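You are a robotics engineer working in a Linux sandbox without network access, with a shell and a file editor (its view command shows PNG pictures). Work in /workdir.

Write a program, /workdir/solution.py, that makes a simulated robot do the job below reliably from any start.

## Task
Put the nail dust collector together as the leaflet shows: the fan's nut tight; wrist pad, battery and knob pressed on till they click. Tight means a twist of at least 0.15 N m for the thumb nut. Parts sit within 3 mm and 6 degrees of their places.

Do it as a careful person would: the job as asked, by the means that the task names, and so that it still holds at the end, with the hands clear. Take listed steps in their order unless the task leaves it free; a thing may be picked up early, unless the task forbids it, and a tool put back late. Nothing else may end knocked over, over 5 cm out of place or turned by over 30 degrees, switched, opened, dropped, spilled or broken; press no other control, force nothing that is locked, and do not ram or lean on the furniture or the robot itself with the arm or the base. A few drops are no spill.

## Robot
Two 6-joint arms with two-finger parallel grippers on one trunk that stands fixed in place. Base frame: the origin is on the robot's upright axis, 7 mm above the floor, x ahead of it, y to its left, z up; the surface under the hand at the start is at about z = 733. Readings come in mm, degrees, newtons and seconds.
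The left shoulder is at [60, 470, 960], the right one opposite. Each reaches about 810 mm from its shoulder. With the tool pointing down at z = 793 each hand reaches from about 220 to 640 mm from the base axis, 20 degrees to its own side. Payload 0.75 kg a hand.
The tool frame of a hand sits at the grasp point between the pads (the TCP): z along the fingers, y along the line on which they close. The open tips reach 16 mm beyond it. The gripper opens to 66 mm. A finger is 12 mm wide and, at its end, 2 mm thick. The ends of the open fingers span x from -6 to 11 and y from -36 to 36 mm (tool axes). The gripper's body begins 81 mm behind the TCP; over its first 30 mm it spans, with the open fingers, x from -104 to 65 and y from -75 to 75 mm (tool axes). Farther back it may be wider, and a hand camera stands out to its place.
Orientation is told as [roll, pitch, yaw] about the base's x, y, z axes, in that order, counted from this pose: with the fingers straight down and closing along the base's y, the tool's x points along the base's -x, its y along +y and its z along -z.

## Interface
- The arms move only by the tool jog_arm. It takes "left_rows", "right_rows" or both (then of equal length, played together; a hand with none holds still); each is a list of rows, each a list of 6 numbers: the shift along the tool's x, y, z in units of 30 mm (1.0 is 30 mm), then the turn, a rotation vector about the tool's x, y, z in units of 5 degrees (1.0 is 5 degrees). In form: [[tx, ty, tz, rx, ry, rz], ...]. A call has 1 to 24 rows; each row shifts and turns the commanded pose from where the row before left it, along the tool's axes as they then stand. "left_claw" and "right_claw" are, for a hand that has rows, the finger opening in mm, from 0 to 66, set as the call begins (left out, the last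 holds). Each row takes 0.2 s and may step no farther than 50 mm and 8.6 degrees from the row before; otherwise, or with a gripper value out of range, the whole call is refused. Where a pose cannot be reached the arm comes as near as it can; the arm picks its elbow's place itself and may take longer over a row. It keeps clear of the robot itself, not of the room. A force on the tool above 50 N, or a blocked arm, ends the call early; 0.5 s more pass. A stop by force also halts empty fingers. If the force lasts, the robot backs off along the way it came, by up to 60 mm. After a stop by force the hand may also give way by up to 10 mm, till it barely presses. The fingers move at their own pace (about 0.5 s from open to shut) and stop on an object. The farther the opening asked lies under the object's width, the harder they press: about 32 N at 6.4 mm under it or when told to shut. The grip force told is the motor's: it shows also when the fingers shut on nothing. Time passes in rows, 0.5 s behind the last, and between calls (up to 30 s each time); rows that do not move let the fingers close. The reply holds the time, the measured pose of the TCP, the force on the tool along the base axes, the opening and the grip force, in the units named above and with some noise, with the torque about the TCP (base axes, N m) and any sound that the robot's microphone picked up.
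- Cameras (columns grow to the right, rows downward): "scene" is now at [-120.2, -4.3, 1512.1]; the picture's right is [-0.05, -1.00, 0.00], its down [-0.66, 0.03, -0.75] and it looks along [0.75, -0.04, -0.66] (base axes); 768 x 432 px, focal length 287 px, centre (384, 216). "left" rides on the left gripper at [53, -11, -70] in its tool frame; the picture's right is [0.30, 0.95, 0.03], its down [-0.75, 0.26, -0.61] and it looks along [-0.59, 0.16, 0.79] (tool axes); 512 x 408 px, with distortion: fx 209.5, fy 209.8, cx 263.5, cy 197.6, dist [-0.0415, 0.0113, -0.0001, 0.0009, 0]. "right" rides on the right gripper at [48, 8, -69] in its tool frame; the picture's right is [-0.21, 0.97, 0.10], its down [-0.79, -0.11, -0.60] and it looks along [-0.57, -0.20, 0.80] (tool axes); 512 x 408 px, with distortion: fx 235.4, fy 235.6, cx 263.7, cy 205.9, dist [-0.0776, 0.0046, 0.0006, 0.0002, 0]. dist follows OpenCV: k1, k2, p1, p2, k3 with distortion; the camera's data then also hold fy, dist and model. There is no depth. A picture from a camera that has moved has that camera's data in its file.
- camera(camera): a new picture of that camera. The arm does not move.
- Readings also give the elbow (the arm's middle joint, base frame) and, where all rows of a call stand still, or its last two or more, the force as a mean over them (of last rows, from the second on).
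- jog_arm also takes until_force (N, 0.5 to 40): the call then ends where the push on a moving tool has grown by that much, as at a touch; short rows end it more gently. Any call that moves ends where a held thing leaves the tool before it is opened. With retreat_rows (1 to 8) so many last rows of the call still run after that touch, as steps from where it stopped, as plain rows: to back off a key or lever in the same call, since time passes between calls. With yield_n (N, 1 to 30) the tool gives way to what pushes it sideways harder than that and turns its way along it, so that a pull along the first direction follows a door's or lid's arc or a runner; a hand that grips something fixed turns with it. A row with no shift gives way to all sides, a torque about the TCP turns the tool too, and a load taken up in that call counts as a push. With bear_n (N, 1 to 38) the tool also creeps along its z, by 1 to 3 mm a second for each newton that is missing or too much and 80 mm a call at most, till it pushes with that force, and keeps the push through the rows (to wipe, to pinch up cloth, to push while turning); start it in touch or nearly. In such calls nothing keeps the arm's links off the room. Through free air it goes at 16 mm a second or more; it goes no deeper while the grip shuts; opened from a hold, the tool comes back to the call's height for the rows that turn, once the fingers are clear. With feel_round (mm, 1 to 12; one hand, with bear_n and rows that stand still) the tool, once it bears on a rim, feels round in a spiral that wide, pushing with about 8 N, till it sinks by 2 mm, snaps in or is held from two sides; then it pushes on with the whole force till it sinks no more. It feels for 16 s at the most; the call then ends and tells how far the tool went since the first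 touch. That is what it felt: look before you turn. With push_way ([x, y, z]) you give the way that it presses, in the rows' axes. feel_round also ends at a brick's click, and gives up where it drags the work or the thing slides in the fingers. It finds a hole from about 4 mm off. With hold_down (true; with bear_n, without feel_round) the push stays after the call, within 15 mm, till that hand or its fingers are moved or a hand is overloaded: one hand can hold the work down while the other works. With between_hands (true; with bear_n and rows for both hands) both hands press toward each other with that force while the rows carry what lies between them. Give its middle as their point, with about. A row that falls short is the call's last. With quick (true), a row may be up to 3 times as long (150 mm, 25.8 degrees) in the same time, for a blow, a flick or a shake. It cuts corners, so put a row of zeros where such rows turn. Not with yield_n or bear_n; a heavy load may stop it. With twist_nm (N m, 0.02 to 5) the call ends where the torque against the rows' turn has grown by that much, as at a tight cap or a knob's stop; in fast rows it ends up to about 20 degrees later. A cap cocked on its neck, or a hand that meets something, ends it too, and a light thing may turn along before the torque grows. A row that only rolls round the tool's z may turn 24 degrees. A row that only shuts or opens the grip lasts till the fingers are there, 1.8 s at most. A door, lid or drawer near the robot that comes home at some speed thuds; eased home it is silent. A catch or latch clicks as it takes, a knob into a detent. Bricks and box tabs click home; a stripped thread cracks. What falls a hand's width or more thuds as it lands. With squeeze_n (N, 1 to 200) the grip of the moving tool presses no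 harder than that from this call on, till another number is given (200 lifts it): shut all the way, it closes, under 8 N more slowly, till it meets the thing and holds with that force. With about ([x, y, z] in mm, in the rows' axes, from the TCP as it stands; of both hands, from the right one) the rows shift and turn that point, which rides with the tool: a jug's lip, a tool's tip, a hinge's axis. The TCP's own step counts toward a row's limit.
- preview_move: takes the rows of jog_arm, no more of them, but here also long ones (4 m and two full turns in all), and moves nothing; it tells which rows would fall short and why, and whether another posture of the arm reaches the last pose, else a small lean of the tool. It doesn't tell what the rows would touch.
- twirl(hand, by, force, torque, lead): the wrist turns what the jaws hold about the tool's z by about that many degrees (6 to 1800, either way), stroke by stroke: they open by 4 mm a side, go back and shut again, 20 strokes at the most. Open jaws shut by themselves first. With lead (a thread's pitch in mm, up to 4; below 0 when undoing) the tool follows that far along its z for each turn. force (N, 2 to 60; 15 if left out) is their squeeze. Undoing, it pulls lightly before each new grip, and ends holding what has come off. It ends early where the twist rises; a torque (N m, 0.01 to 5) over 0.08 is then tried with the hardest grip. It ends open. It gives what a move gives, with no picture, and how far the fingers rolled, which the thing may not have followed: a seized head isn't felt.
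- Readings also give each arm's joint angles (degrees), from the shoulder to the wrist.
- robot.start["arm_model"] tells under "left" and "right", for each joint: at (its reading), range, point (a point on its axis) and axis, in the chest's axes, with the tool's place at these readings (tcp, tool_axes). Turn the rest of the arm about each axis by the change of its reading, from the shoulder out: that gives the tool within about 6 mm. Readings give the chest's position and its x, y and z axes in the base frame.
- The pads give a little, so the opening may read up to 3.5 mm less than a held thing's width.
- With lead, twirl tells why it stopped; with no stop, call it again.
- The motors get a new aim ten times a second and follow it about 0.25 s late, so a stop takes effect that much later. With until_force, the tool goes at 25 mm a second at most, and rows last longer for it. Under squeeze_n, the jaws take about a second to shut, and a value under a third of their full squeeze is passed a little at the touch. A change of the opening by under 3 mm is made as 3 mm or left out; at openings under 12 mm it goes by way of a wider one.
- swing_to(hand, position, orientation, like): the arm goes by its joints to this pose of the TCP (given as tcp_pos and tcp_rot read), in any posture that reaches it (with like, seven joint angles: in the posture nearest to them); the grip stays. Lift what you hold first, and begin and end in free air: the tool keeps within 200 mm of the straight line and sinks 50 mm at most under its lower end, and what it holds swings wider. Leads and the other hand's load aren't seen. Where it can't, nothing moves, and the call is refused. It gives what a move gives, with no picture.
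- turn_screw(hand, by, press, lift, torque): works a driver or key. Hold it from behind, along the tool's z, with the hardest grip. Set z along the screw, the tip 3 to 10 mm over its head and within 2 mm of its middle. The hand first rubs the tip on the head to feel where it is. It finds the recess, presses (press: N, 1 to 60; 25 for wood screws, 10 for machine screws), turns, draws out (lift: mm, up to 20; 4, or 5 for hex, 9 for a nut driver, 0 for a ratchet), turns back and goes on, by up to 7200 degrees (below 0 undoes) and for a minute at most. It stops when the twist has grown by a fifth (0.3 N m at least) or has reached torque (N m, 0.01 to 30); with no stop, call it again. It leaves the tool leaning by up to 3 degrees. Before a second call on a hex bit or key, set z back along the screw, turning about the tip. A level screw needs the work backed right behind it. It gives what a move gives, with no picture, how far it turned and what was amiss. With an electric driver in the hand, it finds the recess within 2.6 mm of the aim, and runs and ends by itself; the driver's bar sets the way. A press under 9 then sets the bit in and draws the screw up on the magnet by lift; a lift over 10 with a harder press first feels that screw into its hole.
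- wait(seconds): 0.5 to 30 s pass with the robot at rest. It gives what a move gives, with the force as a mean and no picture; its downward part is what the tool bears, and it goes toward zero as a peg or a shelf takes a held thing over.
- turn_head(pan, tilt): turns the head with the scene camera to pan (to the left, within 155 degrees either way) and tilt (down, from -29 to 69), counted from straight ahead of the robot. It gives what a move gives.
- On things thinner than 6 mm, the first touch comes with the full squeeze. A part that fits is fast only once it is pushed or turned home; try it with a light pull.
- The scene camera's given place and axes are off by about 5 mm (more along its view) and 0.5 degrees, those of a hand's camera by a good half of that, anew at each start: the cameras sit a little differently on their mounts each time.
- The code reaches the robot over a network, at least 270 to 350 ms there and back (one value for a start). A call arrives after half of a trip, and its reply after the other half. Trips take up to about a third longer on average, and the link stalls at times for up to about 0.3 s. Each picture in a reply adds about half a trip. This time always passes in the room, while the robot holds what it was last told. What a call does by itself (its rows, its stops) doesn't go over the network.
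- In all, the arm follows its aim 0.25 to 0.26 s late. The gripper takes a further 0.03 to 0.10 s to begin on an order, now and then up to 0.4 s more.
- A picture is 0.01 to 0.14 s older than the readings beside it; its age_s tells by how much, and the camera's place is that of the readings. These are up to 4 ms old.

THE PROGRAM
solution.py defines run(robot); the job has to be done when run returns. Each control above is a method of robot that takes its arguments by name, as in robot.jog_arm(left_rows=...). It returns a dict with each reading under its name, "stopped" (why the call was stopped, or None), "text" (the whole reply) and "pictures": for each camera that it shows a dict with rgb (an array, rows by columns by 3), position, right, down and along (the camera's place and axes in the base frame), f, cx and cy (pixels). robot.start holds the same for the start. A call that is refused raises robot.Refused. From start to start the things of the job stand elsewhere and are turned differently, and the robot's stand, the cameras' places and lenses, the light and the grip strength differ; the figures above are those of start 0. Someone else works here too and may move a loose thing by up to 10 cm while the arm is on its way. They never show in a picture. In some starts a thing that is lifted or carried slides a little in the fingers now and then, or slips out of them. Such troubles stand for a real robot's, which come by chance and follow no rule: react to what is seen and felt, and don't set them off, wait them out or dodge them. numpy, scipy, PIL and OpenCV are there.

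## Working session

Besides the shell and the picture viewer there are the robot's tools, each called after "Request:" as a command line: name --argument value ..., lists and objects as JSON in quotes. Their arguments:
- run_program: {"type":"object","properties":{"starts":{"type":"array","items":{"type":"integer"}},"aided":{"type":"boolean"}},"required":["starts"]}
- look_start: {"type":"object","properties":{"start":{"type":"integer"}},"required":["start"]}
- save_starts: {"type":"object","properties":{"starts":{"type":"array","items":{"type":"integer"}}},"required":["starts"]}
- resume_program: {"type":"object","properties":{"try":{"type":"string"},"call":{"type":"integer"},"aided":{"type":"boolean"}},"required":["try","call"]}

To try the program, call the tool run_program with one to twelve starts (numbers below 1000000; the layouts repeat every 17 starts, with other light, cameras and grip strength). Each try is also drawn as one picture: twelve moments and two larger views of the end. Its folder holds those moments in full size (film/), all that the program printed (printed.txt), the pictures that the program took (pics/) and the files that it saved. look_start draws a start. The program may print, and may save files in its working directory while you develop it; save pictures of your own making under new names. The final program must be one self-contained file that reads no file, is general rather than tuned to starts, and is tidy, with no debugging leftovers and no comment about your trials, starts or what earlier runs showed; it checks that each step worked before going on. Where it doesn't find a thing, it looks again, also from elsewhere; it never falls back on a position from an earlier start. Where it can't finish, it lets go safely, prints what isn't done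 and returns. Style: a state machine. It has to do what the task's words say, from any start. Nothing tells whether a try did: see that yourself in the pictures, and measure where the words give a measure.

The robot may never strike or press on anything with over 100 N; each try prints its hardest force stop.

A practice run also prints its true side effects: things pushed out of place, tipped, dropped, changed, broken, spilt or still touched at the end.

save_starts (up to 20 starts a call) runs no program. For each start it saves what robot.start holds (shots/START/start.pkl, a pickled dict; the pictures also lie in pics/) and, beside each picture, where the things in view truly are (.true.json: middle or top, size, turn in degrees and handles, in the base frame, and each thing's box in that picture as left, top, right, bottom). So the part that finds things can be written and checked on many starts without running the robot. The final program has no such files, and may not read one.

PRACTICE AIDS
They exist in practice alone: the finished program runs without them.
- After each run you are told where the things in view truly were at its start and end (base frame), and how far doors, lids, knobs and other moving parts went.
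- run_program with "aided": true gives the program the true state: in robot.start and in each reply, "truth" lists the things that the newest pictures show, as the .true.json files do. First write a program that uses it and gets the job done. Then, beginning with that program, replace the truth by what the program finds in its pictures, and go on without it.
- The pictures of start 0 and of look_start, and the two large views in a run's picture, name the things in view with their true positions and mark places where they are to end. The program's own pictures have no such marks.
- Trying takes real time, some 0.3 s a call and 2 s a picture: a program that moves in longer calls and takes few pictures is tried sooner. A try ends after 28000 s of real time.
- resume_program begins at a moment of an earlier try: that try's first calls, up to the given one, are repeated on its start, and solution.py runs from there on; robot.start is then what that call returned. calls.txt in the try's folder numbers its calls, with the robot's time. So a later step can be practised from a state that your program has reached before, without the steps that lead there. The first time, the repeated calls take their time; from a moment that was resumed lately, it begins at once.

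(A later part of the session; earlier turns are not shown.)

```bash
cd /workdir && cat src/c_parts.py
```

```text
# ---------------------------------------------------------------- the parts

# Sections of the finger on the tool's +y side: z, least and most x, least and most y beyond the pad.
FINGER = ((16.2, -1.7, 7.9, 0, 2.9), (-20, -15, 15, 3, 19), (-32, -19.5, 18, 4.5, 25), (-64, -22, 19, 5, 36))
PAD_MIDDLE, PAD_HALF, TIP = 3.0, 4.8, 16.2
PINCH = shift(PAD_MIDDLE, 0, TIP - 5)

# Places on the base, whose x runs toward the console and whose y toward the battery.
FAN = (-38.5, 11.5)
WELL = (65.5, 34.6)
PIN = (65.5, -34.7)
BOARD = 5.5  # thickness of the two boards on the table
HEIGHT_DOUBT = 2.5  # how deep a thing may seem to lie in the table or a board


def base_shape():
    shape = Shape(Box((-103, -77.5, 0), (103, 77.5, 16.8)), Box((30.2, -71.8, 0), (99.7, 71.8, 39.9)),
                  Drum(3, 17, 53.5, *FAN), Drum(2.5, 40, 49.5, *PIN))
    shape.rounded_box((FAN[0] - 51.8, FAN[1] - 51.8, 17.1), (FAN[0] + 51.8, FAN[1] + 51.8, 22.5), 0.1, (22, 22, 2), DARK)
    shape.rectangle((*WELL, 40.4), (20.5, 12.8), (12, 8), DARK)
    shape.circle((*FAN, 21.8), 19.8, 30, LIGHT)
    shape.circle((*FAN, 53.5), 2.9, 8)
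    shape.rod((*FAN, 25), (*FAN, 51), 5, ANY, 3.8)
    shape.circle((*PIN, 49.5), 2.8, 8)
    shape.rod((*PIN, 40.4), (*PIN, 49.5), 3, ANY, 2.8)
    shape.rounded_box((29.7, -72.4, 13.3), (100.2, 72.4, 40.4), 3.8, (14, 28, 3), underside=False)
    shape.rounded_box((-104, -78.2, -2), (104, 78.2, 17.1), 3.6, (30, 24, 2), BLUE, underside=False)
    return shape


def rotor_shape():
    shape = Shape(Drum(16.3, 0, 19.2), envelopes=(Drum(44.7, 1, 10),))
    shape.circle((0, 0, 19.2), 16.2, 32)
    shape.circle((0, 0, 19.2), 4, 24, DARK)
    shape.rod((0, 0, 11), (0, 0, 19), 3, ANY, 16.2)
    shape.colour = CHARCOAL
    blade = ((17, 3, 1.2), (32, 4, 1.2), (44.7, 12.3, 1.2), (44.7, 45.9, 10.2), (32, 43.4, 10.4), (17, 45, 10.8))
    for yaw in np.arange(7) * 360 / 7:
        corners = [place(turn(z=yaw + angle), (radius, 0, z)) for radius, angle, z in blade]
        for start, end, count in zip(corners, corners[1:], (2, 3, 5, 3, 2)):
            shape.line(start, end, count)
    return shape


def duct_shape():
    shape = Shape(Box((-60.6, -72.1, 0), (-53, 72.1, 77.2)), Box((53, -72.1, 0), (60.6, 72.1, 77.2)),
                  Box((-60.6, 64.5, 0), (60.6, 72.1, 77.2)), Box((-60.6, -72.1, 0), (60.6, -41.5, 77.2)),
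                  envelopes=(Box((-54, -42, 40), (54, 65, 43.5)),))
    shape.rectangle((0, 0, 77.2), (60.6, 72.1), (26, 30))
    shape.rectangle((0, 0, 0.6), (60.6, 72.1), (14, 16))
    for x, y in itertools.product((-60.6, 60.6), (-72.1, 72.1)):
        shape.line((x, y, 0), (x, y, 77.2), 10)
    shape.rectangle((0, -57.4, 77.2), (30.6, 4.9), (18, 5), DARK)
    shape.rectangle((0, FAN[1], 77.2), (52.5, 52.5), (22, 22), DARK)
    shape.fine = True
    for bar, gap, side in itertools.product(np.arange(-3, 4) * 14.44, np.array([-1.5, -0.5, 0.5, 1.5]) * 14.44, (-1, 1)):
        shape.add([(bar + 1.3 * side, FAN[1] + gap, 44)], (0, side, 0), LIGHT)
        shape.add([(gap, FAN[1] + bar + 1.3 * side, 44)], (-side, 0, 0), LIGHT)
    return shape


def filter_shape(tint):
    bars = [Box((-52, y - half, 0), (52, y + half, 15.5)) for y, half in ((-50, 2), (0, 3.7), (50, 2))]
    shape = Shape(Box((-52, -52, 0), (52, 52, 5.8)), *bars, *[Box((x - 2, -52, 0), (x + 2, 52, 15.5)) for x in (-50, 50)])
    shape.rounded_box((-52, -52, 0.5), (52, 52, 15.5), 0.1, (22, 22, 2), tint)
    for y in (-25.85, 25.85):
        shape.rectangle((0, y, 5.8), (-48, 22.15), (16, 7), tint)
    shape.fine = True
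    for y in (-25.85, 25.85):
        shape.rectangle((0, y, 15.5), (48, 22.15), (20, 9))
    return shape


def grille_shape():
    shape = Shape(Box((-52.2, -52.2, 0), (52.2, 52.2, 4.6)), Box((-17, -2.9, 0), (17, 2.9, 15.4)))
    shape.rectangle((0, 0, 4.6), (52.2, 52.2), (30, 30))
    shape.fine = True
    for x, y in itertools.product((np.arange(12) - 5.5) * 7.7, (-27, 27)):
        shape.rectangle((x, y, 4.6), (1.9, 18.1), (1, 8 if abs(x) > 40 else 2), DARK)
    shape.aliases = [shift(7.7 * slots) for slots in (-2, -1, 1, 2)]
    shape.rectangle((0, 0, 15.4), (17, 2.9), (8, 2))
    return shape


def wheel_shape(height, tint, colour, bore):
    """A cylinder with chamfered ends and a bore from below. An end has a crease where the wall shows, else a contour."""
    shape = Shape(Drum(13.3, 1, height - 1), Drum(12.3, 0, height))
    shape.colour = colour
    shape.circle((0, 0, height), 12.3, 28, ANY, 0, np.tile(-UP - 0.3 * ring(28), 2))
    shape.add(ring(28) * 12.3, np.cross(ring(28), UP), ANY, 0, np.tile(UP - 0.3 * ring(28), 2))
    shape.add(ring(16) * bore, np.cross(ring(16), UP), DARK)
    shape.circle((0, 0, height - 1.5), 11.9, 36, tint, 1.5, np.tile(UP, 2))
    shape.circle((0, 0, 1.5), 11.9, 36, tint, 1.5, np.tile(-UP, 2))
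    shape.rod((0, 0, 1), (0, 0, height - 1), 4, tint, 13.4)
    return shape


def pad_shape():
    shape = Shape(Box((-55.6, -11.3, 13.1), (55.6, 11.3, 29.9)), Box((-28.7, -3.7, 0.4), (28.7, 3.7, 14)),
                  envelopes=(Box((-57.7, -13.4, 11), (57.7, 13.4, 32)),))
    shape.colour = ROSE
    shape.rounded_box((-57.7, -13.4, 11), (57.7, 13.4, 32), 7, (22, 7, 4), PINK)
    shape.fine = True
    shape.rounded_box((-28.7, -3.7, 0.4), (28.7, 3.7, 13), 0.1, (12, 2, 3))
    return shape


def board_shape(peg, *blocks):
    """A board with a peg, and blocks for holding parts."""
    shape = Shape(Box((-139, -146, -20), (139, 146, BOARD - HEIGHT_DOUBT)), Drum(2.8, 0, 14.5, *peg), *blocks)
    shape.rectangle((0, 0, BOARD), (137.5, 144.7), (28, 28), BLUE)
    shape.fine = True
    shape.circle((*peg, 14.5), 2.8, 6)
    for block in blocks:
        shape.rounded_box(block.low, block.high, 0.1, (16, 5, 2))
    return shape


def nut_shape():
    shape = wheel_shape(12.5, YELLOW, BRASS, 3.9)
    shape.circle((0, 0, 12.5), 3.9, 16, DARK)
    return shape


def battery_shape():
    shape = Shape(Box((-18.2, -10.6, 0.8), (18.2, 10.6, 67.3)), envelopes=(Box((-19, -11.4, 0), (19, 11.4, 68.1)),))
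    shape.colour = COBALT
    shape.rounded_box((-19, -11.4, 0), (19, 11.4, 68.1), 2.8, (7, 4, 11), BLUE)
    shape.fine = True  # seen aslant, its sides mirror the table and lose their colour
    shape.rounded_box((-19, -11.4, 0), (19, 11.4, 68.1), 2.8, (13, 8, 19))
    return shape


def leaflet_point(across, up):
    """The point of the leaflet's face at these shares of its width and height."""
    return np.array([420 * across - 210, 150 * up - 92, 265 * up])


def leaflet_shape():
    shape = Shape(envelopes=tuple(Box(leaflet_point(0, up) - (12, 16, 0), (222, 100, 265 * up + 45)) for up in np.arange(7) / 7))
    corners = [leaflet_point(*corner) for corner in ((0, 0), (1, 0), (1, 1), (0, 1))]
    for i in range(4):
        shape.line(corners[i], corners[(i + 1) % 4], (30, 16)[i % 2], LIGHT)
    return shape


# A way for a part to lie on a level surface: its pose over the middle of its footprint, and the
# turn about the vertical after which it looks the same again, and the cost of putting it down that way.
Rest = namedtuple('Rest', 'pose period cost', defaults=(0.0,))
# The tool's pose in the part's frame, the part's width there, and the cost of choosing this grasp.
Grasp = namedtuple('Grasp', 'pose width cost')
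# seat: the pose in the host's frame; turns: the yaws that it may have there; entry: how far above the
# seat it meets its guide; hold: how it is fastened; foot: the half sides of the rectangle that goes into a close
# guide, below zero for one that goes over it.
Part = namedtuple('Part', 'shape rests grasps host seat turns entry hold foot', defaults=(None, None))


def grasps(point, bite, width, yaws, tilts=range(-50, 51, 10), cost=0.0, tilt_cost=1.0):
    """Grasps from above with the fingertips `bite` beyond the point, tilted about the closing line."""
    found = []
    for yaw, tilt in itertools.product(yaws, tilts):
        sag = PAD_HALF * abs(math.sin(math.radians(tilt))) - bite * (1 - math.cos(math.radians(tilt)))
        pose = shift(*point) @ shift(z=max(sag, 0)) @ turn(z=yaw) @ turn(y=180 + tilt) @ shift(-PAD_MIDDLE, 0, bite - TIP)
        found.append(Grasp(pose, width, cost + tilt_cost * (tilt / 30) ** 2))
    return found


def regrasps(frame, found):
    """Grasps of a part that lies another way up, as the frame tells."""
    return [grasp._replace(pose=inverse(frame) @ grasp.pose) for grasp in found]


def upright(period):
    return [Rest(np.eye(4), period)]


def filter_part(tint, height):
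    by_frame = [grasp for x, y in itertools.product((-50, 50), (-22, 22)) for grasp in grasps((x, y, 11.8), 3.7, 4, CROSSWISE, cost=2)]
    return Part(filter_shape(tint), upright(180), grasps((0, 0, 11.8), 3.7, 7.4, HALVES) + by_frame, 'duct', shift(0, FAN[1], height),
                HALVES, 77.2 - height, 'friction', (52, 52))


def wheel_part(shape, height, bite, has_back, *seating):
    """The nut or the knob. Grasps from which the camera looks along its axis cost more, as its tilt does not show then."""
    top = shape.cloud()[:, 2].max()
    side, back = shift(-top / 2, 0, 13.3) @ turn(y=90), shift(z=top) @ turn(y=180)
    rests = [Rest(np.eye(4), 0), Rest(side, 360, 3)]
    choices = grasps((0, 0, height), bite, 26.7, ROUND, range(-60, 1, 10)) + grasps((0, 0, height), bite, 26.7, ROUND, range(15, 61, 15), 2)
    if has_back:
        rests.append(Rest(back, 0, 3))
        choices += regrasps(back, grasps((0, 0, height), bite, 26.7, ROUND, (-55, -40, 40, 55), tilt_cost=0))
    return Part(shape, rests, choices, *seating)


def pad_part():
    side, other_side = shift(0, 16, 13.4) @ turn(x=90), shift(0, -16, 13.4) @ turn(x=-90)
    back, tilts = shift(z=32) @ turn(x=180), range(-40, 41, 20)
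    choices = grasps((0, 0, 22), 6, 26.6, HALVES)
    for x in (-43, 43):
        choices += grasps((x, 0, 22), 6, 26.6, HALVES, tilts, 2) + regrasps(back, grasps((x, 0, 10.5), 6, 26.6, HALVES, tilts))
        choices += regrasps(side, grasps((x, -5.5, 13.4), 6, 21, HALVES, tilts))
        choices += regrasps(other_side, grasps((x, 5.5, 13.4), 6, 21, HALVES, tilts))
    return Part(pad_shape(), [Rest(np.eye(4), 180, 4), Rest(side, 360), Rest(back, 180)], choices, 'duct', shift(0, -57.4, 66.2),
                HALVES, 11, 'click', (29, 4.3))


def battery_part():
    rests = [Rest(shift(0, -34, 11.4) @ turn(x=-90), 180), Rest(np.eye(4), 180, 1), Rest(shift(-34, 0, 19) @ turn(y=90), 180, 2)]
    choices = (grasps((0, 0, 50), 7, 38.4, CROSSWISE, range(-120, 121, 10), tilt_cost=0.1) + grasps((0, 0, 55), 10, 23.2, HALVES)
               + regrasps(shift(z=68) @ turn(y=180), grasps((0, 0, 50), 7, 38.4, CROSSWISE, (-110, -90, -70, 70, 90, 110), tilt_cost=0))
               + grasps((0, 0, 18), 5, 23.2, HALVES, (-110, -90, -70, 70, 90, 110), tilt_cost=0))
    return Part(battery_shape(), rests, choices, 'base', shift(*WELL, 17.1), HALVES, 23.3, 'click', (19, 11.4))


ROUND, HALVES, CROSSWISE = range(0, 360, 15), (0, 180), (90, 270)
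PARTS = {
    'base': Part(base_shape(), upright(360), grasps((*FAN, 36), 8, 7.6, ROUND), None, None, (), 0),
    'rotor': Part(rotor_shape(), upright(360 / 7), grasps((0, 0, 15.7), 3.5, 32.6, ROUND), 'base', shift(*FAN, 21.8),
                  ROUND, 31.7),
    'nut': wheel_part(nut_shape(), 7.5, 5, False, 'base', shift(*FAN, 41.3), ROUND, 12.2, 'screw'),
    'duct': Part(duct_shape(), upright(360),
                 [grasp for point, width, yaws in (((56.5, -5, 65), 8, CROSSWISE), ((-56.5, -5, 65), 8, CROSSWISE),
                                                   ((0, 68.1, 65), 8, HALVES), ((0, -56.5, 65), 31, HALVES))
                  for grasp in grasps(point, 12, width, yaws)],
                 'base', shift(FAN[0], 0, 17.1), (0,), 5.4, foot=(-56, -66)),
    'teal filter': filter_part(TEAL, 43.2),
    'yellow filter': filter_part(YELLOW, 58.8),
    'grille': Part(grille_shape(), upright(180), grasps((0, 0, 11), 4.2, 5.8, HALVES) + grasps((0, 0, 11), 4.2, 34, CROSSWISE, cost=2),
                   'duct', shift(0, FAN[1], 74.8), HALVES, 2.4, foot=(52, 52)),
    'pad': pad_part(),
    'battery': battery_part(),
    'knob': wheel_part(wheel_shape(17.4, DARK, CHARCOAL, 3.1), 11, 6, True, 'base', shift(*PIN, 40.4), ROUND, 9.1, 'click'),
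}
BOARDS = {'left board': 1, 'right board': -1}
SHAPES = {'trunk': Shape(Box((100, -700, 0), (178, 700, 140))), 'leaflet': leaflet_shape(),
          'left board': board_shape((71.3, -23.4)),
          'right board': board_shape((78.9, 38), Box((22.8, 92.7, BOARD), (109, 115.7, 18.5))),
          **{name: part.shape for name, part in PARTS.items()}}
```

```bash
cd /workdir && cat src/i_job.py | head -420
```

```text
# ---------------------------------------------------------------- the job

# Views of the base from which an arm is calibrated: distance, roll, least tilt, cant and finger opening.
CALIBRATION_VIEWS = ((210, 0, 0, 0, 66), (140, -80, 0, 15, 66), (120, -160, 20, 0, 50), (130, -30, 40, -15, 40),
                     (140, 80, 0, -15, 50), (120, 160, 40, 10, 66), (90, 40, 0, 0, 66))
# How far a pose may be off, along and about x, y and z.
LYING, STANDING = (6, 6, 4, 4, 4, 8), (4, 4, 0.2, 0.05, 0.05, 2)
HELD, SLIPPED = (1, 1, 1, 0.25, 0.25, 0.5), (4, 2, 4, 4, 4, 5)
FASTENINGS = ('screw', 'click')
# By the way that a part is fastened: how hard it may be pushed while held, and down to what height over its seat.
PUSHES = {None: (21, 1.5), 'friction': (21, -1.5), 'screw': (0, 0), 'click': (31, -4)}


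def levelled(pose):
    """The pose set flat on the table, unless it is clearly tilted."""
    return shift(*pose[:2, 3]) @ turn(z=bearing(pose[:, 0])) if arccos(pose[2, 2]) < 1.5 else pose


def print_evidence(pose, picture):
    """Above zero if the battery's print shows where this pose has it, below zero if it is missing, and zero if out of view."""
    side = np.sign(place(inverse(pose), picture.eye)[1])
    patch = place(pose, lattice((-12, 11.4 * side, 42), (12, 11.4 * side, 60), 0.8)).reshape(31, -1, 3)
    if unit(picture.eye - patch.mean((0, 1))) @ pose[:3, 1] * side < 0.25 or not picture.shows(picture.pixels(patch)).all():
        return 0.0
    return np.abs(np.diff(log_colour(picture.colours(picture.pixels(patch)))[..., 0], axis=0)).mean() - 0.045


def bore_evidence(pose, picture):
    """The same for the bore in the knob's underside."""
    patch = picture.pixels(place(pose, [ring(32) * radius for radius in (0.7, 1.5, 2.3, 3, 7)]))
    if unit(pose[:3, 3] - picture.eye) @ pose[:3, 2] < 0.25 or not picture.shows(patch).all():
        return 0.0
    brightness = log_colour(picture.colours(patch)).mean(2)
    note('bore', float(np.percentile(brightness[-1], 4) - np.percentile(brightness[:-1], 15)))  #DEV
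    return np.percentile(brightness[-1], 4) - np.percentile(brightness[:-1], 15) - 0.14


def oriented(name, pose, expected, picture):
    """Settles which end is the top, for the parts whose ends have the same outline."""
    if name not in SMALL_PARTS:
        return pose
    reverse = pose @ shift(z=SHAPES[name].cloud()[:, 2].max()) @ turn(y=180)
    if name == 'nut':
        return reverse if pose[2, 2] < -0.4 else pose
    evidence = print_evidence if name == 'battery' else bore_evidence
    return max((pose, reverse), key=lambda option: (evidence(option, picture), option[:3, 2] @ expected[:3, 2]))


class Job:
    """Each state is a method that returns the next one. A Setback leads to recover."""

    def __init__(self, robot):
        self.robot = robot
        self.calibration = Calibration(robot.start)
        self.arms = [Arm(robot, side, self.calibration) for side in SHOULDERS]
        self.arms[1].other, self.arms[0].other = self.arms
        self.bench = Bench()
        self.planner = Planner(self.arms, self.bench)
        self.to_do = list(PARTS)[1:] + ['grille']  # the loose grille is checked again after all the pressing
        self.fastened = Counter()  # how often each part has been felt or heard to be fast
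        self.arm, self.name = self.arms[0], 'base'  # the working arm, and the part that it deals with
        self.held = self.kept = None  # the grasps of the working hand and of the other one
        self.plan = self.stops = self.stop = self.lifted_at = None
        self.rounds, self.setbacks, self.tries = Counter(), Counter(), 0
        self.picks, self.misses = [], defaultdict(list)  # where the tool has grasped, and where in vain for each part
        self.pictures, self.last_seen, self.scene_error = [], {}, np.zeros(2)
        self.before = None  # the overview from before the part was last touched

    def run(self, state):
        while state:
            note('==', state.__name__, self.name, self.arm.side); snapshot(self, state)  #DEV
            try:
                state = state()
            except (Setback, self.robot.Refused) as setback:
                print(f'{self.name}: {setback}')
                note('SETBACK', setback)  #DEV
                self.setbacks[self.name] += 1
                state = self.recover if self.setbacks[self.name] < 20 else self.give_up

    # ---- moving about

    @property
    def part(self):
        return PARTS[self.name]

    def middle(self, name):
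        return SHAPES[name].middle(self.bench.poses[name])

    def load(self):
        """Points round the hand and what it holds."""
        return np.vstack([hand_cloud(self.arm.opening), place(inverse(self.held.pose), self.part.shape.cloud())])

    def travel(self, joints, opening=None):
        arm = self.arm
        if not arm.aim_known:
            arm.swing(np.clip(arm.joints + (0, -3, 0, 0, 3, 0), *JOINT_RANGE))
        if self.held:
            arm.glide(self.planner.path(arm, joints, self.load(), self.name), 22)
        else:
            arm.glide(self.planner.path(arm, joints, hand_cloud(max(arm.opening, opening or 0))), 32, opening)

    def use(self, arm):
        """Only one arm is out over the table at a time."""
        if arm is not self.arm:
            self.park()
            self.arm, self.pictures = arm, []

    def park(self):
        if np.abs(self.arm.joints - self.arm.home).max() > 3:
            self.travel(self.arm.home, 66)

    def release(self):
        self.last_seen[self.name] = self.arm.tool @ inverse(self.held.pose)
        opening, self.held = self.planner.opening(self.name, self.held, self.arm.tool, LEAVING), None
        self.arm.grip(opening)
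        self.arm.slide(25 * UP - 25 * self.arm.tool[:3, 2], 12)

    def swap_hands(self):
        """Goes on with the other arm, while this one stays where it is."""
        self.bench.shapes['hand'], self.bench.poses['hand'] = hand_shape(self.arm.opening), self.arm.tool
        self.arm, self.held, self.kept, self.pictures = self.arms[self.arm is self.arms[0]], self.kept, self.held, []

    def step_back(self):
        """Leaves the part to the other hand, and goes on with that."""
        self.arm.grip(self.arm.opening + 25)
        self.held = None
        self.arm.slide(-50 * self.arm.tool[:3, 2])
        self.park()
        self.swap_hands()
        del self.bench.poses['hand']

    # ---- looking

    def look_over_table(self):
        shot = self.robot.camera(camera='scene')['pictures']['scene']
        self.bench.overview = Picture(shot, shift(*-self.scene_error) @ self.calibration.to_work(shot_pose(shot)))

    def look(self, keeping=0):
        """Takes a picture with the working hand, and keeps so many of the earlier ones."""
        self.pictures = (self.pictures + [self.arm.look()])[-1 - keeping:]
        return self.pictures[-1]

    def face(self, point, distance, sideways, slant, keeping=0, showing=()):
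        """Takes a picture of the point, and if possible of the named things; tells whether either hand had a place to take it from."""
        def total(option):
            cost, joints, arm = option
            counts = [arm.edges_in_view(joints, 66, SHAPES[name], self.bench.poses[name], self.screens(name)) for name in showing]
            return cost + 2 * (arm is not self.arm) + sum(200 / (count + 20) for count in counts)

        for farther in (0, 40, 90):
            options = [(*view, arm) for arm in self.arms for view in self.planner.viewpoints(arm, point, distance + farther, sideways, slant)[:40]]
            if options:
                _, joints, arm = min(options, key=total)
                self.use(arm)
                self.travel(joints, 66)
                self.look(keeping)
                return True
        return False

    def search_views(self):
        """Groups of views in which the part may show, the likeliest first, and whether it may have tumbled there."""
        name, bench, shape = self.name, self.bench, self.part.shape
        known = [shape.middle(poses[name]) for poses in (bench.poses, self.last_seen) if name in poses]
        changes = bench.changes(self.before or bench.overview, [arm.tool for arm in self.arms])
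        changes.sort(key=lambda point: length(point - known[-1]) if known else 0)
        likely = changes[:3] + known[::-1]
        likely = [point for i, point in enumerate(likely) if all(length(point - other) > 35 for other in likely[:i])]
        if not self.setbacks[name]:
            yield known[:1], 95, 35, 15, False
        yield likely, 105, 35, 5, True
        yield likely, 105, -35, 35, True
        yield [shape.middle(pose) for pose in bench.candidates(name, bench.others(name, *BOARDS))[1:5]], 95, 35, 15, False
        yield lattice((320, -450, 10), (640, 450, 10), 180), 130, -35, 15, False

    def sightings(self, size):
        """Matches for the part, each with the arm that saw it and its picture; of each group of views, the best come first."""
        for points, distance, sideways, slant, tumbled in self.search_views():
            found = []
            for point in points:
                match = self.face(point, distance + size, sideways, slant) and self.recognise(self.name, point, LYING, tumbled)
                if match:
                    doubt = sum(length((match.pose - tool)[:3, 3]) < size + 20 for tool in self.misses[self.name])
                    found.append((match.share - 0.08 * doubt, match.pose, self.arm, self.pictures))
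                    if found[-1][0] > 0.78:
                        break
            yield from (sighting for share, *sighting in sorted(found, key=lambda item: -item[0]) if share > 0.45)

    def screens(self, *names):
        """What may hide the named things: the rest of the collector and the other hand."""
        return self.bench.others(*names, *self.bench.poses.keys() - {'hand', *self.bench.fitted})

    def sight(self, name):
        """The edges by which the thing is known, and what may hide them."""
        return self.bench.look_of(name), self.screens(*self.bench.fixed if name == 'base' else [name])

    def recognise(self, name, near, slack=LYING, tumbled=False):
        """The best match for the part within a hand's length of a point, if it is good enough."""
        def judged(match):
            return match._replace(share=match.share - 2 * picture.discord(shape, match.pose, screens))

        (shape, screens), picture, rests = self.sight(name), self.pictures[-1], PARTS[name].rests
        guesses = [poses[name] for poses in (self.bench.poses, self.last_seen) if name in poses]
        for rest in rests:
            found = search(picture, shape, lying(name, rest), near, 130, 12)
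            found = [pose for _, pose in sorted(found, key=lambda item: picture.discord(shape, item[1], screens) - item[0])[:5]]
            guesses += found + [found[0] @ inverse(rest.pose) @ turn(z=yaw) @ rest.pose for yaw in range(90, int(rest.period), 90)]
        best = best_fit(shape, guesses, picture, slack, screens)
        if tumbled and judged(best).share * best.count < 0.75 * len(shape.seen_from(best.pose, picture.eye)[0]):
            top = self.bench.look_of('base').cloud()[:, 2].max() * (length((near - self.middle('base'))[:2]) < 200)
            heights = np.arange(10, top + np.ptp(shape.cloud(), 0).max() / 2 + 10, 22)
            guesses = [search_tumbled(picture, shape, rests, near, heights, screens).pose] + self.planner.seatings(name)
            best = max([best] + [best_fit(shape, [guess], picture, slack, screens) for guess in guesses], key=lambda match: merit(judged(match)))
        best = judged(best)._replace(pose=oriented(name, best.pose, self.last_seen.get(name, best.pose), picture))
        whole = max(len(shape.seen_from(pose, picture.eye)[0]) for pose in (best.pose, shift(*best.pose[:3, 3]) @ rests[0].pose))
        note('recognise', name, best.share, best.count, whole, between(np.eye(4), best.pose), 'moved', length(best.pose[:2, 3] - near[:2]), tumbled); keep(picture.pose, {name: best.pose})  #DEV
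        plausible = name == 'base' or self.bench.bears(name, best.pose)
        return best if plausible and best.share > 0.52 and best.count > min(0.45 * whole, 110) else None

    def track(self, name, slack, may_hide=True):
        """Refines a known pose; tells whether the newest picture still shows the thing near it."""
        (shape, screens), pose, picture = self.sight(name), self.bench.poses[name], self.pictures[-1]
        match = fit(shape, pose, [picture], slack, (6, 4, 3, 2, 2), screens)
        first = match.share  #DEV
        if match.count < 25:
            note('track', name, 'hidden', match.count)  #DEV
            return may_hide and (len(self.pictures) > 1 or match.share > 0.7)
        if match.count > min(75, len(shape.seen_from(pose, picture.eye)[0]) / 2):
            match = best_fit(shape, [pose, match.pose], picture, slack, screens)
            if match.share < 0.75:
                guesses = [shift(*offset) @ pose @ turn(z=yaw) for offset in np.vstack([ring(4) * 6, ring(8) * 13]) for yaw in (-4, 4)]
                other = best_fit(shape, guesses, picture, slack, screens)
                match = other if other.share > max(0.55, match.share + 0.08) else match
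            if match.share > 0.5 and length(between(pose, match.pose)[:3]) > 4:
                self.pictures = [picture]
            pose = match.pose
        joint = fit(shape, pose, self.pictures, slack if tilt_of(pose) > 0.7 else level(slack), (5, 3, 2, 2), screens)
        note('track', name, first, match.share, match.count, 'all', joint.share, joint.count, between(self.bench.poses[name], joint.pose)); keep(picture.pose, {name: joint.pose})  #DEV
        if match.share > 0.5:
            self.bench.move(name, oriented(name, joint.pose, self.bench.poses[name], picture))
        return match.share > 0.5

    def track_neighbours(self):
        """Refines the poses of the boards and the loose things round the part."""
        for name in (self.bench.poses.keys() & {*BOARDS, *PARTS}) - {self.name, *self.bench.fitted}:
            match = fit(SHAPES[name], self.bench.poses[name], self.pictures, level(LYING), (12, 9, 6, 4, 3, 2, 2))
            note('  near', name, match.share, match.count, between(self.bench.poses[name], match.pose)) if match.count > 40 else None  #DEV
            if match.share > 0.6 and match.count > 40:
                self.bench.move(name, match.pose)

    def track_collector(self, host):
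        """Refines the collector's pose, at last by the host alone, and seeks it if it has moved."""
        bench = self.bench
        if not self.track('base', STANDING):
            match = self.recognise('base', bench.poses['base'][:3, 3], level(LYING))
            if not match or match.share < 0.58 or match.count < 100:
                raise Setback('the collector is not where it was')
            self.pictures = self.pictures[-1:]
            bench.move('base', levelled(match.pose))
        match = fit(SHAPES[host], bench.poses[host], self.pictures, (1, 1, 0.2, 0.05, 0.05, 0.5), (3, 2, 2), self.screens(host))
        note('  host', host, match.share, match.count, between(bench.poses[host], match.pose))  #DEV
        if match.share > 0.5:
            bench.move(host, match.pose)
        bench.move('base', levelled(bench.poses['base']))

    def gripping(self):
        return bool(self.held) and max(1.2, self.held.width - 6) < self.arm.opening < 1.15 * self.held.width + 3

    def check_grip(self):
        if not self.gripping():
            raise Setback('it is not in the fingers')

    def measure_hold(self):
        """Finds how the part sits in the fingers: as it did, unless it fits clearly better another way.

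        It is then masked in the picture."""
        self.check_grip()
        pose, pinch, screens = self.arm.tool @ inverse(self.held.pose), self.arm.tool @ PINCH, self.screens(self.name)
        best = fit(self.part.shape, pose, self.pictures[-1:], HELD, (6, 4, 3, 2, 2), screens, pinch)
        to_beat = best.share + 0.03 + 5 / max(best.count, 20)
        how = 'kept'; first = best.share  #DEV
        for lean, swing in sorted(itertools.product((0, -6, 6, -12, 12), (0, -6, 6, -15, 15, -28, 28)), key=length):
            guesses = [shift(*np.cross(UP, pinch[:3, 1]) * slide) @ pinch @ turn(lean, swing) @ inverse(pinch) @ pose for slide in (0, -4, 4)]
            match = max((fit(self.part.shape, guess, self.pictures[-1:], SLIPPED, (20, 14, 11, 8, 6, 4, 3, 2, 2), screens, pinch)
                         for guess in guesses), key=merit)
            score = match.share - np.abs(between(pinch, match.pose @ inverse(pose) @ pinch)[3:5]) @ (0.008, 0.003)
            if score > to_beat:
                best, to_beat = match, score
                how = lean, swing  #DEV
            if best.share > 0.68:
                break
        best = unaliased(self.part.shape, best, self.pictures[-1], SLIPPED, screens, pinch)
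        note('hold', how, first, best.share, best.count, between(self.held.pose, inverse(best.pose) @ self.arm.tool), 'w', self.arm.opening); keep(self.pictures[-1].pose, {self.name: best.pose})  #DEV
        self.held = self.held._replace(pose=inverse(best.pose) @ self.arm.tool)
        self.bench.move(self.name, best.pose)
        for solid in self.part.shape.solids:
            self.pictures[-1].cover(place(best.pose, solid.cloud()))

    def best_stop(self, stops):
        return self.planner.best_stop(self.arm, self.name, stops, self.held)

    def seat_tool(self):
        """The tool's pose that puts the held part on its seat."""
        stop = self.best_stop(self.planner.seat_stops(self.name))
        if not stop:
            raise Setback('it cannot be seated as it is held')
        return stop.pose @ self.held.pose

    def off_seat(self):
        """The six-vector from the nearest seat to the part."""
        pose = self.arm.tool @ inverse(self.held.pose) if self.held else self.bench.poses[self.name]
        return min((between(seat, pose) for seat in self.planner.seats(self.name)), key=length)

    def in_guide(self):
        """Whether the part is on its seat, or lacks only its fastening."""
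        off, part = self.off_seat(), self.part
        return length(off[:2]) < 3 and length(off[3:5]) < 8 and abs(off[5]) < 8 and -5 < off[2] < (part.entry if part.hold else 2.5)

    def lean_in(self):
        """Sets one corner of the part into its guide and slides that corner home, so that the rest can follow."""
        arm, entry, foot = self.arm, self.part.entry, np.array([*self.part.foot, 0])
        seat, depth, options = self.seat_tool() @ inverse(self.held.pose), min(entry, 5), []
        for side in np.array([*itertools.product((-1, 1), (-1, 1), (0,))]):
            corner, home = side * np.abs(foot), seat[:3, :3] @ (side * np.sign(foot))
            slope = np.clip(np.degrees((depth / 3 + 1.1) / corner[:2]), -10, 10)
            pose = shift(*-2.5 * home) @ seat @ shift(*corner[:2], entry - depth) @ turn(-slope[1], slope[0]) @ shift(*-corner)
            options.append((pose, corner, home))
        pose, corner, home = max(options, key=lambda option: leeway(arm.solve(option[0] @ self.held.pose)))
        arm.descend(pose @ self.held.pose, place(pose, corner), (1, 2, 1, 0.5), depth + 6, 0)
        note('  leant', corner, between(pose, arm.tool @ inverse(self.held.pose)), arm.force)  #DEV
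        point = place(arm.tool @ inverse(self.held.pose), corner)
        arm.creep((place(seat, corner) + 2 * home - point) * (1, 1, 0) - 1.5 * UP, point)

    def feel_in(self):
        """Lowers the part straight into its guide, and feels round for that if it meets the rim."""
        arm, entry = self.arm, self.part.entry
        goal = shift(z=entry) @ self.seat_tool()
        arm.descend(goal, (goal @ inverse(self.held.pose))[:3, 3], (0.6, 2, 1, 1 if len(self.part.turns) < 3 else 10), 5, 4)
        note('  down', self.off_seat(), arm.force, true_rel(self.name))  #DEV
        if self.off_seat()[2] > entry - 2.5:
            arm.feel_round()
            if self.off_seat()[2] < entry - 2.5:
                dragged = (arm.tool - goal) @ inverse(self.held.pose)
                self.bench.move('base', shift(*dragged[:2, 3]) @ self.bench.poses['base'])

    def sink(self, height):
        """Lowers the part along its guide to that height over the seat, or as far as it goes without force."""
        for _ in range(8):
            before = self.off_seat()[2]
            self.arm.glide([self.arm.solve(shift(z=max(before - 7, height - 2)) @ self.seat_tool())], 3)
            note('  sink', self.off_seat(), self.arm.force, true_rel(self.name))  #DEV
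            if not height + 1.5 < self.off_seat()[2] < before - 3:
                break
        self.look()
        self.measure_hold()

    def on_rim(self):
        """Whether some of the held part's underside has not got into its guide."""
        off = self.off_seat()
        return off[2] + np.radians(np.abs(off[[4, 3]])) @ np.abs(self.part.foot or (0, 0)) > max(self.part.entry - 1.5, 3.5)

    # ---- states

    def survey(self):
        for arm in self.arms:
            arm.swing(arm.home)
        self.robot.turn_head(pan=0, tilt=48)
        self.look_over_table()
        self.bench.survey()
        return self.calibrate

    def calibrate(self):
        for arm in sorted(self.arms, key=lambda arm: length((SHOULDERS[arm.side] - self.middle('base'))[:2])):
            self.use(arm)
            for distance, roll, tilt, cant, opening in CALIBRATION_VIEWS:
                views = self.planner.viewpoints(arm, self.middle('base'), distance, 0, 0, (roll, roll - 20, roll + 20), tilt, cant)
                if not views:
                    continue
                self.travel(views[0][1], opening)
                shot = arm.shot()
                self.calibration.add_fingers(arm.side, shot, arm.opening)
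                self.pictures = [self.calibration.picture(arm.side, arm.joints, shot, arm.opening)]
                match = self.recognise('base', self.middle('base'), (20, 20, 20, 4, 4, 8))
                if match and match.share > 0.55:
                    match = fit(SHAPES['base'], match.pose, self.pictures, (20, 20, 20, 4, 4, 8), (3, 2), pivot=match.pose)
                    self.calibration.add_base(arm.side, arm.joints, self.pictures[0], match)
                    self.bench.move('base', self.calibration.bases[-1])
        note('calibrated', self.calibration.table, self.calibration.scale * 208, true('base'))  #DEV
        if min(self.calibration.views(side) for side in SHOULDERS) < 3:
            raise Setback('it was not seen often enough')
        self.bench.fitted.append('base')
        return self.calibrate_overview

    def calibrate_overview(self):
        """Finds by how much the scene camera sees the base off the place where the hands have found it."""
        self.park()
        self.look_over_table()
        known = self.bench.poses['base']
        match = max((fit(SHAPES['base'], shift(*offset) @ known, [self.bench.overview], (10, 10, 0.1, 0.1, 0.1, 1), (3, 2, 2))
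                     for offset in lattice((-10, -10), (10, 10), 10)), key=merit)
        note('scene', match.share, (match.pose - known)[:2, 3])  #DEV
        if match.share > 0.5 and length((match.pose - known)[:2, 3]) < 25:
            self.scene_error = (match.pose - known)[:2, 3]
        return self.choose

    def choose(self):
        """Looks over the table and decides what to do next."""
        self.park()
        self.rounds[len(self.to_do)] += 1
        if not self.to_do or self.rounds[len(self.to_do)] > 14:
            return self.report
        self.look_over_table()
        self.bench.survey()
        self.stops = None
        if not self.bench.fitted:
            return self.calibrate
        if 'nut' in self.to_do and self.planner.base_too_far():
            return self.make_room
        if self.rounds[len(self.to_do)] % 5 == 0 and 'duct' in self.bench.fixed:
```

```bash
cd /workdir && cat src/i_job.py | tail -n +421
```

```text
            self.to_do.insert(0, 'duct')  # it only stands on the base, and may have been shifted
        self.name = self.to_do[0]
        return self.check if self.name in self.bench.fitted else self.find

    def make_room(self):
        """Chooses where the base has to go for the nut to be in reach, and what has to give way to it first."""
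        self.name, self.stops = 'base', self.planner.base_stops()
        if not self.stops:
            raise Setback('there is no free place within reach')
        goal = self.stops[0].pose
        note('base goal', between(np.eye(4), goal), self.stops[0].cost, self.planner.in_the_way(goal))  #DEV
        if self.planner.in_the_way(goal):
            self.name = self.planner.in_the_way(goal)[0]
            self.stops = [stop for stop in self.planner.free_stops(self.name) if length((stop.pose - goal)[:3, 3]) > 190]
        else:
            self.stops = [stop for stop in self.stops if not self.planner.in_the_way(stop.pose)]
        return self.find

    def find(self):
        """Seeks the part with a hand camera, and measures it from two sides."""
        name, size = self.name, length(np.ptp(self.part.shape.cloud(), 0)[:2]) / 2
        for pose, arm, pictures in self.sightings(size):
            self.bench.move(name, pose)
            self.pictures = pictures if arm is self.arm else []
            if self.face(self.middle(name), 55 + size, -45, 25, keeping=1) and self.track(name, LYING, False):
                self.bench.surface(name)
                self.last_seen[name], self.before = self.bench.poses[name], self.bench.overview
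                self.track_neighbours()
                return self.prepare if name == 'base' or not self.in_guide() else self.check
        raise Setback('not found')

    def prepare(self):
        """Chooses the arm and the grasp, and whether the part has to change grasps on the way."""
        name, planner, straight = self.name, self.planner, self.stops is None
        self.stops = planner.seat_stops(name) if straight else self.stops
        self.plan = planner.best_pick(name, self.stops, self.picks)
        if straight and self.plan.cost > RELAY_COST + 2:
            self.stops += planner.relay_stops(name)
            note('relay', self.plan.cost, Counter(stop.kind for stop in self.stops))  #DEV
            self.plan = planner.best_pick(name, self.stops, self.picks)
        if not np.isfinite(self.plan.cost):
            raise Setback('no grasp reaches it')
        note('plan', self.plan.cost, self.plan.arm.side, 'tilt', float(arccos(-(self.bench.poses[name] @ self.plan.grasp.pose)[2, 2])), 'skew', self.plan.skew, 'at', self.plan.grasp.pose[:3, 3])  #DEV
        return self.pick

    def pick(self):
        name, (_, arm, grasp, skew) = self.name, self.plan
        self.use(arm)

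        def goal(back=0, up=0):
            tool = self.bench.poses[name] @ skewed(grasp, skew, self.bench.poses[name][2, :3])
            return tool @ shift(z=-back - up) if self.kept else shift(z=up) @ tool @ shift(z=-back)

        self.picks.append(self.bench.poses[name] @ grasp.pose)
        self.misses[name].append(goal())
        self.travel(arm.solve(goal(25, 25)), 66 if self.kept else self.planner.opening(name, grasp, goal(), TAKING + abs(skew[1]) / 3))
        arm.glide([arm.solve(goal(15, 10))])
        for attempt in range(3):
            self.look(2)
            if not self.track(name, LYING) or length(between(self.misses[name][-1], goal())) > 45:
                self.last_seen[name] = self.bench.poses[name]
                raise Setback('it is not where it was')
            note('miss', between(goal(), arm.tool))  #DEV
            if (np.abs(between(goal(), arm.tool)[:3]) < (2.2, 3, 1.8)).all():
                break
            if attempt == 0:
                arm.glide([arm.solve(goal(0, 8))])
            arm.settle(goal(), place(goal(), (0, 0, TIP - 3)), (2, 2, 3, 3) if self.kept else (1.2, 1.5, 2, 2.5))
        miss = between(self.bench.poses[name] @ grasp.pose @ PINCH, arm.tool @ PINCH)
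        arm.grip(0)
        if arm.opening > grasp.width * self.calibration.scale + 2.5 + length(skew) / 3:
            raise Setback('the fingers have caught something else')
        self.held = grasp._replace(pose=grasp.pose @ PINCH @ nudge(miss * (1, 0, 1, 0, 1, 0)) @ inverse(PINCH))
        self.check_grip()
        self.misses[name].clear()
        self.fastened[name] = 0
        for content in [other for other in self.bench.fitted[::-1] if PARTS[other].host == name != 'base']:
            self.bench.fitted.remove(content)
            self.to_do.insert(1, content)
        return self.take_over if self.kept else self.drag if name == 'base' else self.lift

    def drag(self):
        """Slides the base over the table by its shaft."""
        start, stop = self.bench.poses['base'], self.best_stop(self.stops)
        if not stop:
            raise Setback('there is nowhere to slide it')
        self.arm.slide(place(stop.pose, (*FAN, 1.5)) - place(start, (*FAN, 0)), 6)
        self.bench.move('base', stop.pose)
        note('dragged', between(np.eye(4), start), between(np.eye(4), stop.pose), self.arm.force, true('base'))  #DEV
        self.arm.relax()
        self.release()
        return self.choose

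    def lift(self):
        """Lifts the part, edging away from a close neighbour."""
        arm, ways = self.arm, np.vstack([np.zeros(3), ring(8) * 15]) + 50 * UP
        gaps = self.bench.clearance(np.array([shift(*way * 0.3) @ arm.tool for way in ways]), self.load(), self.name, *BOARDS)
        arm.slide(ways[gaps.argmax() if 0 < gaps[0] < min(12, gaps.max() - 2) else 0])
        self.lifted_at, self.tries = arm.joints, 0
        self.look()
        self.measure_hold()
        note(true(self.name))  #DEV
        return self.carry

    def carry(self):
        """Chooses where to take the held part; after several tries, it goes back to the table."""
        self.tries += 1
        self.stop = self.best_stop(self.stops) if self.tries < 5 else None
        if not self.stop and self.tries < 8:
            self.stops += self.planner.relay_stops(self.name)
            anywhere = [stop._replace(cost=stop.cost + 40) for stop in self.planner.free_stops(self.name)]
            self.stop = self.best_stop([stop for stop in self.stops if stop.kind == 'table' or self.tries < 5] + anywhere)
        if not self.stop:
            return self.let_go
        return {'seat': self.align, 'table': self.set_down, 'air': self.hand_over}[self.stop.kind]

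    def hand_over(self):
        """Holds the part out for the other hand."""
        self.travel(self.arm.solve(self.stop.pose @ self.held.pose))
        self.look()
        self.measure_hold()
        note('meeting', between(np.eye(4), self.stop.pose), self.arm.tool[:3, 2], (self.stop.pose @ self.stop.taker.grasp.pose)[:3, 1:3].T.ravel())  #DEV
        self.plan = self.stop.taker
        self.swap_hands()
        return self.pick

    def take_over(self):
        self.swap_hands()
        self.step_back()
        self.lifted_at = self.arm.joints
        self.look()
        self.measure_hold()
        return self.carry

    def set_down(self):
        arm, pose = self.arm, self.stop.pose
        note('set down', between(np.eye(4), pose))  #DEV
        self.travel(arm.solve(shift(z=45) @ pose @ self.held.pose))
        self.look()
        self.measure_hold()
        goal = pose @ self.held.pose
        arm.descend(goal, goal[:3, 3], (4, 2, 1.5, 4), 6, 2 if place(goal, (0, 0, TIP))[2] - pose[2, 3] > 8 else -2)
        arm.relax()
        self.bench.move(self.name, pose)
        note(true(self.name))  #DEV
        self.release()
        return self.choose

    def let_go(self):
        """Lowers the part as far as there is room where it was taken, and leaves it."""
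        self.travel(self.lifted_at)
        self.arm.slide(-max(2, self.bench.depth(self.arm.tool, self.load(), self.name)) * UP, 5)
        self.release()
        return self.choose

    def align(self):
        """Carries the part to where the camera sees most of the collector, and measures both."""
        arm, goal, (shape, screens) = self.arm, self.seat_tool(), self.sight('base')

        def worth(tool):
            load, way = (self.part.shape, tool @ inverse(self.held.pose)), between(goal, tool)
            count = arm.edges_in_view(arm.solve(tool), arm.opening, shape, self.bench.poses['base'], screens + [load])
            return min(count, 300) / (300 + length(way[:3]) + 10 * length(way[3:]))

        offsets = np.vstack([np.zeros(3), ring(8) * 50, ring(8) * 100, ring(8) * 170]) + self.part.entry * UP
        tools = np.array([shift(*offset + height * UP) @ goal @ turn(*goal[2, :3] * yaw)
                          for offset, height, yaw in itertools.product(offsets, (40, 75, 140), (0, -35, 35))])
        tools = tools[(leeway(arm.solve(tools)) > 0) & (self.bench.clearance(tools, self.load(), self.name) > 18)]
        if not len(tools):
            raise Setback('no place to look from')
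        self.travel(arm.solve(sorted(tools, key=worth, reverse=True)[min(2 * self.tries - 2, len(tools) - 1)]))
        note('  view', (arm.tool - goal)[:3, 3], length(between(goal, arm.tool)[3:]))  #DEV
        self.look()
        self.measure_hold()
        self.track_collector(self.part.host)
        return self.insert

    def insert(self):
        """Takes the part into its guide and down to its seat."""
        arm, part = self.arm, self.part
        self.travel(arm.solve(shift(z=part.entry + 35) @ self.seat_tool()))
        arm.glide([arm.solve(shift(z=part.entry + 24) @ self.seat_tool())], 5)
        self.look(1)
        self.measure_hold()
        self.track_collector(part.host)
        arm.clicked = False
        if part.foot:
            self.lean_in()
        else:
            self.feel_in()
        note('  entered', self.off_seat(), arm.force, true_rel(self.name))  #DEV
        self.sink(max(part.entry - 8, 0))
        note('  sunk', self.off_seat(), true_rel(self.name))  #DEV
        if self.on_rim():
            raise Setback('it does not go in')
        if part.entry > 15:
            self.sink(0)
        most, spare = PUSHES[part.hold]
        arm.push(PINCH[:3, 3], most, self.off_seat()[2] - spare)
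        if part.hold == 'click' and arm.clicked:
            self.fastened[self.name] += 1
        note('  in', self.off_seat(), true_rel(self.name))  #DEV
        self.release()
        return self.check

    def check(self):
        """Sees how the part sits, from a second side if the first view gives cause for doubt."""
        name, part, bench = self.name, self.part, self.bench
        bench.fitted += [name] * (name not in bench.fitted)
        bench.fixed, high = [other for other in bench.fixed if name not in (other, PARTS[other].host)], None
        for sideways in (50, -50):
            point = place(bench.poses['base'], (20, 0, 70)) if name == 'duct' else self.middle(name)
            if not self.face(point, 110, sideways, 35 if part.hold in FASTENINGS else 20, showing=(name, part.host)):
                continue
            self.track_collector(part.host)
            match = best_fit(part.shape, self.planner.seatings(name), self.pictures[0], (1.5, 1.5, 5, 3, 3, 5), self.screens(name))
            bench.poses[name] = match.pose
            off = self.off_seat()
            note('check', match.share, match.count, off, true_rel(name)); keep(self.pictures[0].pose, {name: match.pose})  #DEV
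            if match.share - self.pictures[0].discord(part.shape, match.pose, self.screens(name)) < 0.4 or not self.in_guide():
                continue
            if part.hold in FASTENINGS and not self.fastened[name]:
                return self.fasten
            if not part.hold or off[2] < min(1.2 + 1.3 * self.fastened[name], 4.5 if part.hold in FASTENINGS else 2.8):
                bench.poses[name] = match.pose @ inverse(nudge(off)) @ nudge(off * (1, 1, 0, 0, 0, 1))
                bench.fixed = [other for other in bench.fitted if other != 'rotor']
                self.to_do.remove(name)
                self.before = None
                return self.choose
            high = match.pose
        if high is not None:
            bench.poses[name] = high
            return self.fasten
        bench.fitted.remove(name)
        raise Setback('it is not on its seat')

    def fasten(self):
        return self.tighten if self.part.hold == 'screw' else self.press

    def tighten(self):
        """Winds the nut down stroke by stroke, and twists it tight while pressing the collector onto the table."""
        self.use(self.planner.nut_turners(self.bench.poses['base'])[0])
        arm, bench = self.arm, self.bench
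        stands = shift(*FAN, 44.3 + TIP) @ np.array([turn(z=yaw) @ turn(y=180) @ shift(-1.7) for yaw in range(0, 360, 5)])
        stand = stands[np.abs(arm.solve(bench.poses['base'] @ stands)[:, 5] + 160).argmin()]
        self.travel(arm.solve(shift(z=45) @ bench.poses['base'] @ stand), 50)
        stops, tight = 0, False
        for stroke in range(16):
            self.look()
            self.track_collector('base')
            match = best_fit(SHAPES['nut'], [bench.poses['base'] @ shift(*FAN, z) for z in (42, 45, 48)], self.pictures[0], (1, 1, 4, .1, .1, .1))
            bench.poses['nut'] = match.pose
            note('nut at', match.share, self.off_seat()[:3]); keep(self.pictures[0].pose, {'nut': match.pose})  #DEV
            if match.share < 0.2:
                raise Setback('it is not on the shaft')
            stand = stands[np.abs(arm.solve(bench.poses['base'] @ stands)[:, 5] + 160).argmin()]
            goal = bench.poses['base'] @ stand
            arm.settle(goal, place(goal, (0, 0, TIP)), (0.9, 1.4, 2, 10))
            arm.grip(0)
            if not 20 < arm.opening / self.calibration.scale < 28:
                raise Setback('the fingers are not on it')
            if stops < (1 if self.off_seat()[2] < 2 else 3):
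                stops = 0 if arm.roll(165, 15, twist_nm=0.1) else stops + 1
            else:
                arm.strain(7, (0, 0, TIP))
                note('strained', arm.force, between(goal, arm.tool)[:3])  #DEV
                stops, tight = 0, not arm.roll(arm.aim[5] + 46, 2, twist_nm=0.26)
                arm.relax()
            note(between(goal, arm.tool)[:3], true_rel('nut'), true('base') and true('base')['yaw'])  #DEV
            arm.grip(50)
            if tight:
                self.fastened['nut'] += 1
                arm.slide(50 * UP)
                return self.choose
            arm.roll(-160)
        raise Setback('it does not get tight')

    def press(self):
        """Pushes on the part with the shut fingertips, harder and harder, till it clicks or is down."""
        pose, clicks = self.bench.poses[self.name], self.part.hold == 'click'
        top = place(pose, (0 if clicks else np.clip(400 * pose[2, 0], -20, 20), 0, self.part.shape.cloud()[:, 2].max()))
        arm, goal = self.planner.presser(self.name, top)
        self.use(arm)
        self.travel(arm.solve(shift(z=30) @ goal), 0)
        arm.clicked = False
        arm.descend(goal, top, (1, 2, 3, 10), 5, 0)
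        arm.push(place(inverse(goal), top), 36 if clicks or self.fastened[self.name] else 21)
        if clicks and not (arm.clicked or self.fastened[self.name] or self.off_seat()[2] < 1.5):
            raise Setback('it does not click')
        self.fastened[self.name] += 1
        arm.slide(40 * UP)
        return self.choose

    def recover(self):
        """Gets the hand clear, and goes on with what it holds or else afresh."""
        self.arm.relax()
        if self.kept:
            self.step_back()
        arm = self.arm
        if self.held and (self.name == 'base' or not self.gripping()):
            pose, self.held = arm.tool @ inverse(self.held.pose), None
            self.last_seen[self.name] = shift(z=-self.bench.depth(pose, self.part.shape.cloud(), self.name)) @ pose
        if not self.held and arm.opening > 2:
            arm.grip(arm.opening + 15)
        if arm.tool[2, 3] < 200:
            arm.slide(50 * UP, 5)
        if not self.held:
            return self.choose
        if self.tries < 8:
            self.travel(self.lifted_at)
            self.look_over_table()
            self.bench.follow_collector()
        return self.carry

    def give_up(self):
        for arm in self.arms:
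            arm.jog([[0.0] * 6] * 5, **{arm.side + '_claw': float(min(arm.opening + 15, 66))})
        return self.report

    def report(self):
        print('Not done: ' + ', '.join(dict.fromkeys(self.to_do)) if self.to_do else 'The collector is assembled.')


def run(robot):
    job = Job(robot)
    job.run(job.survey)
```

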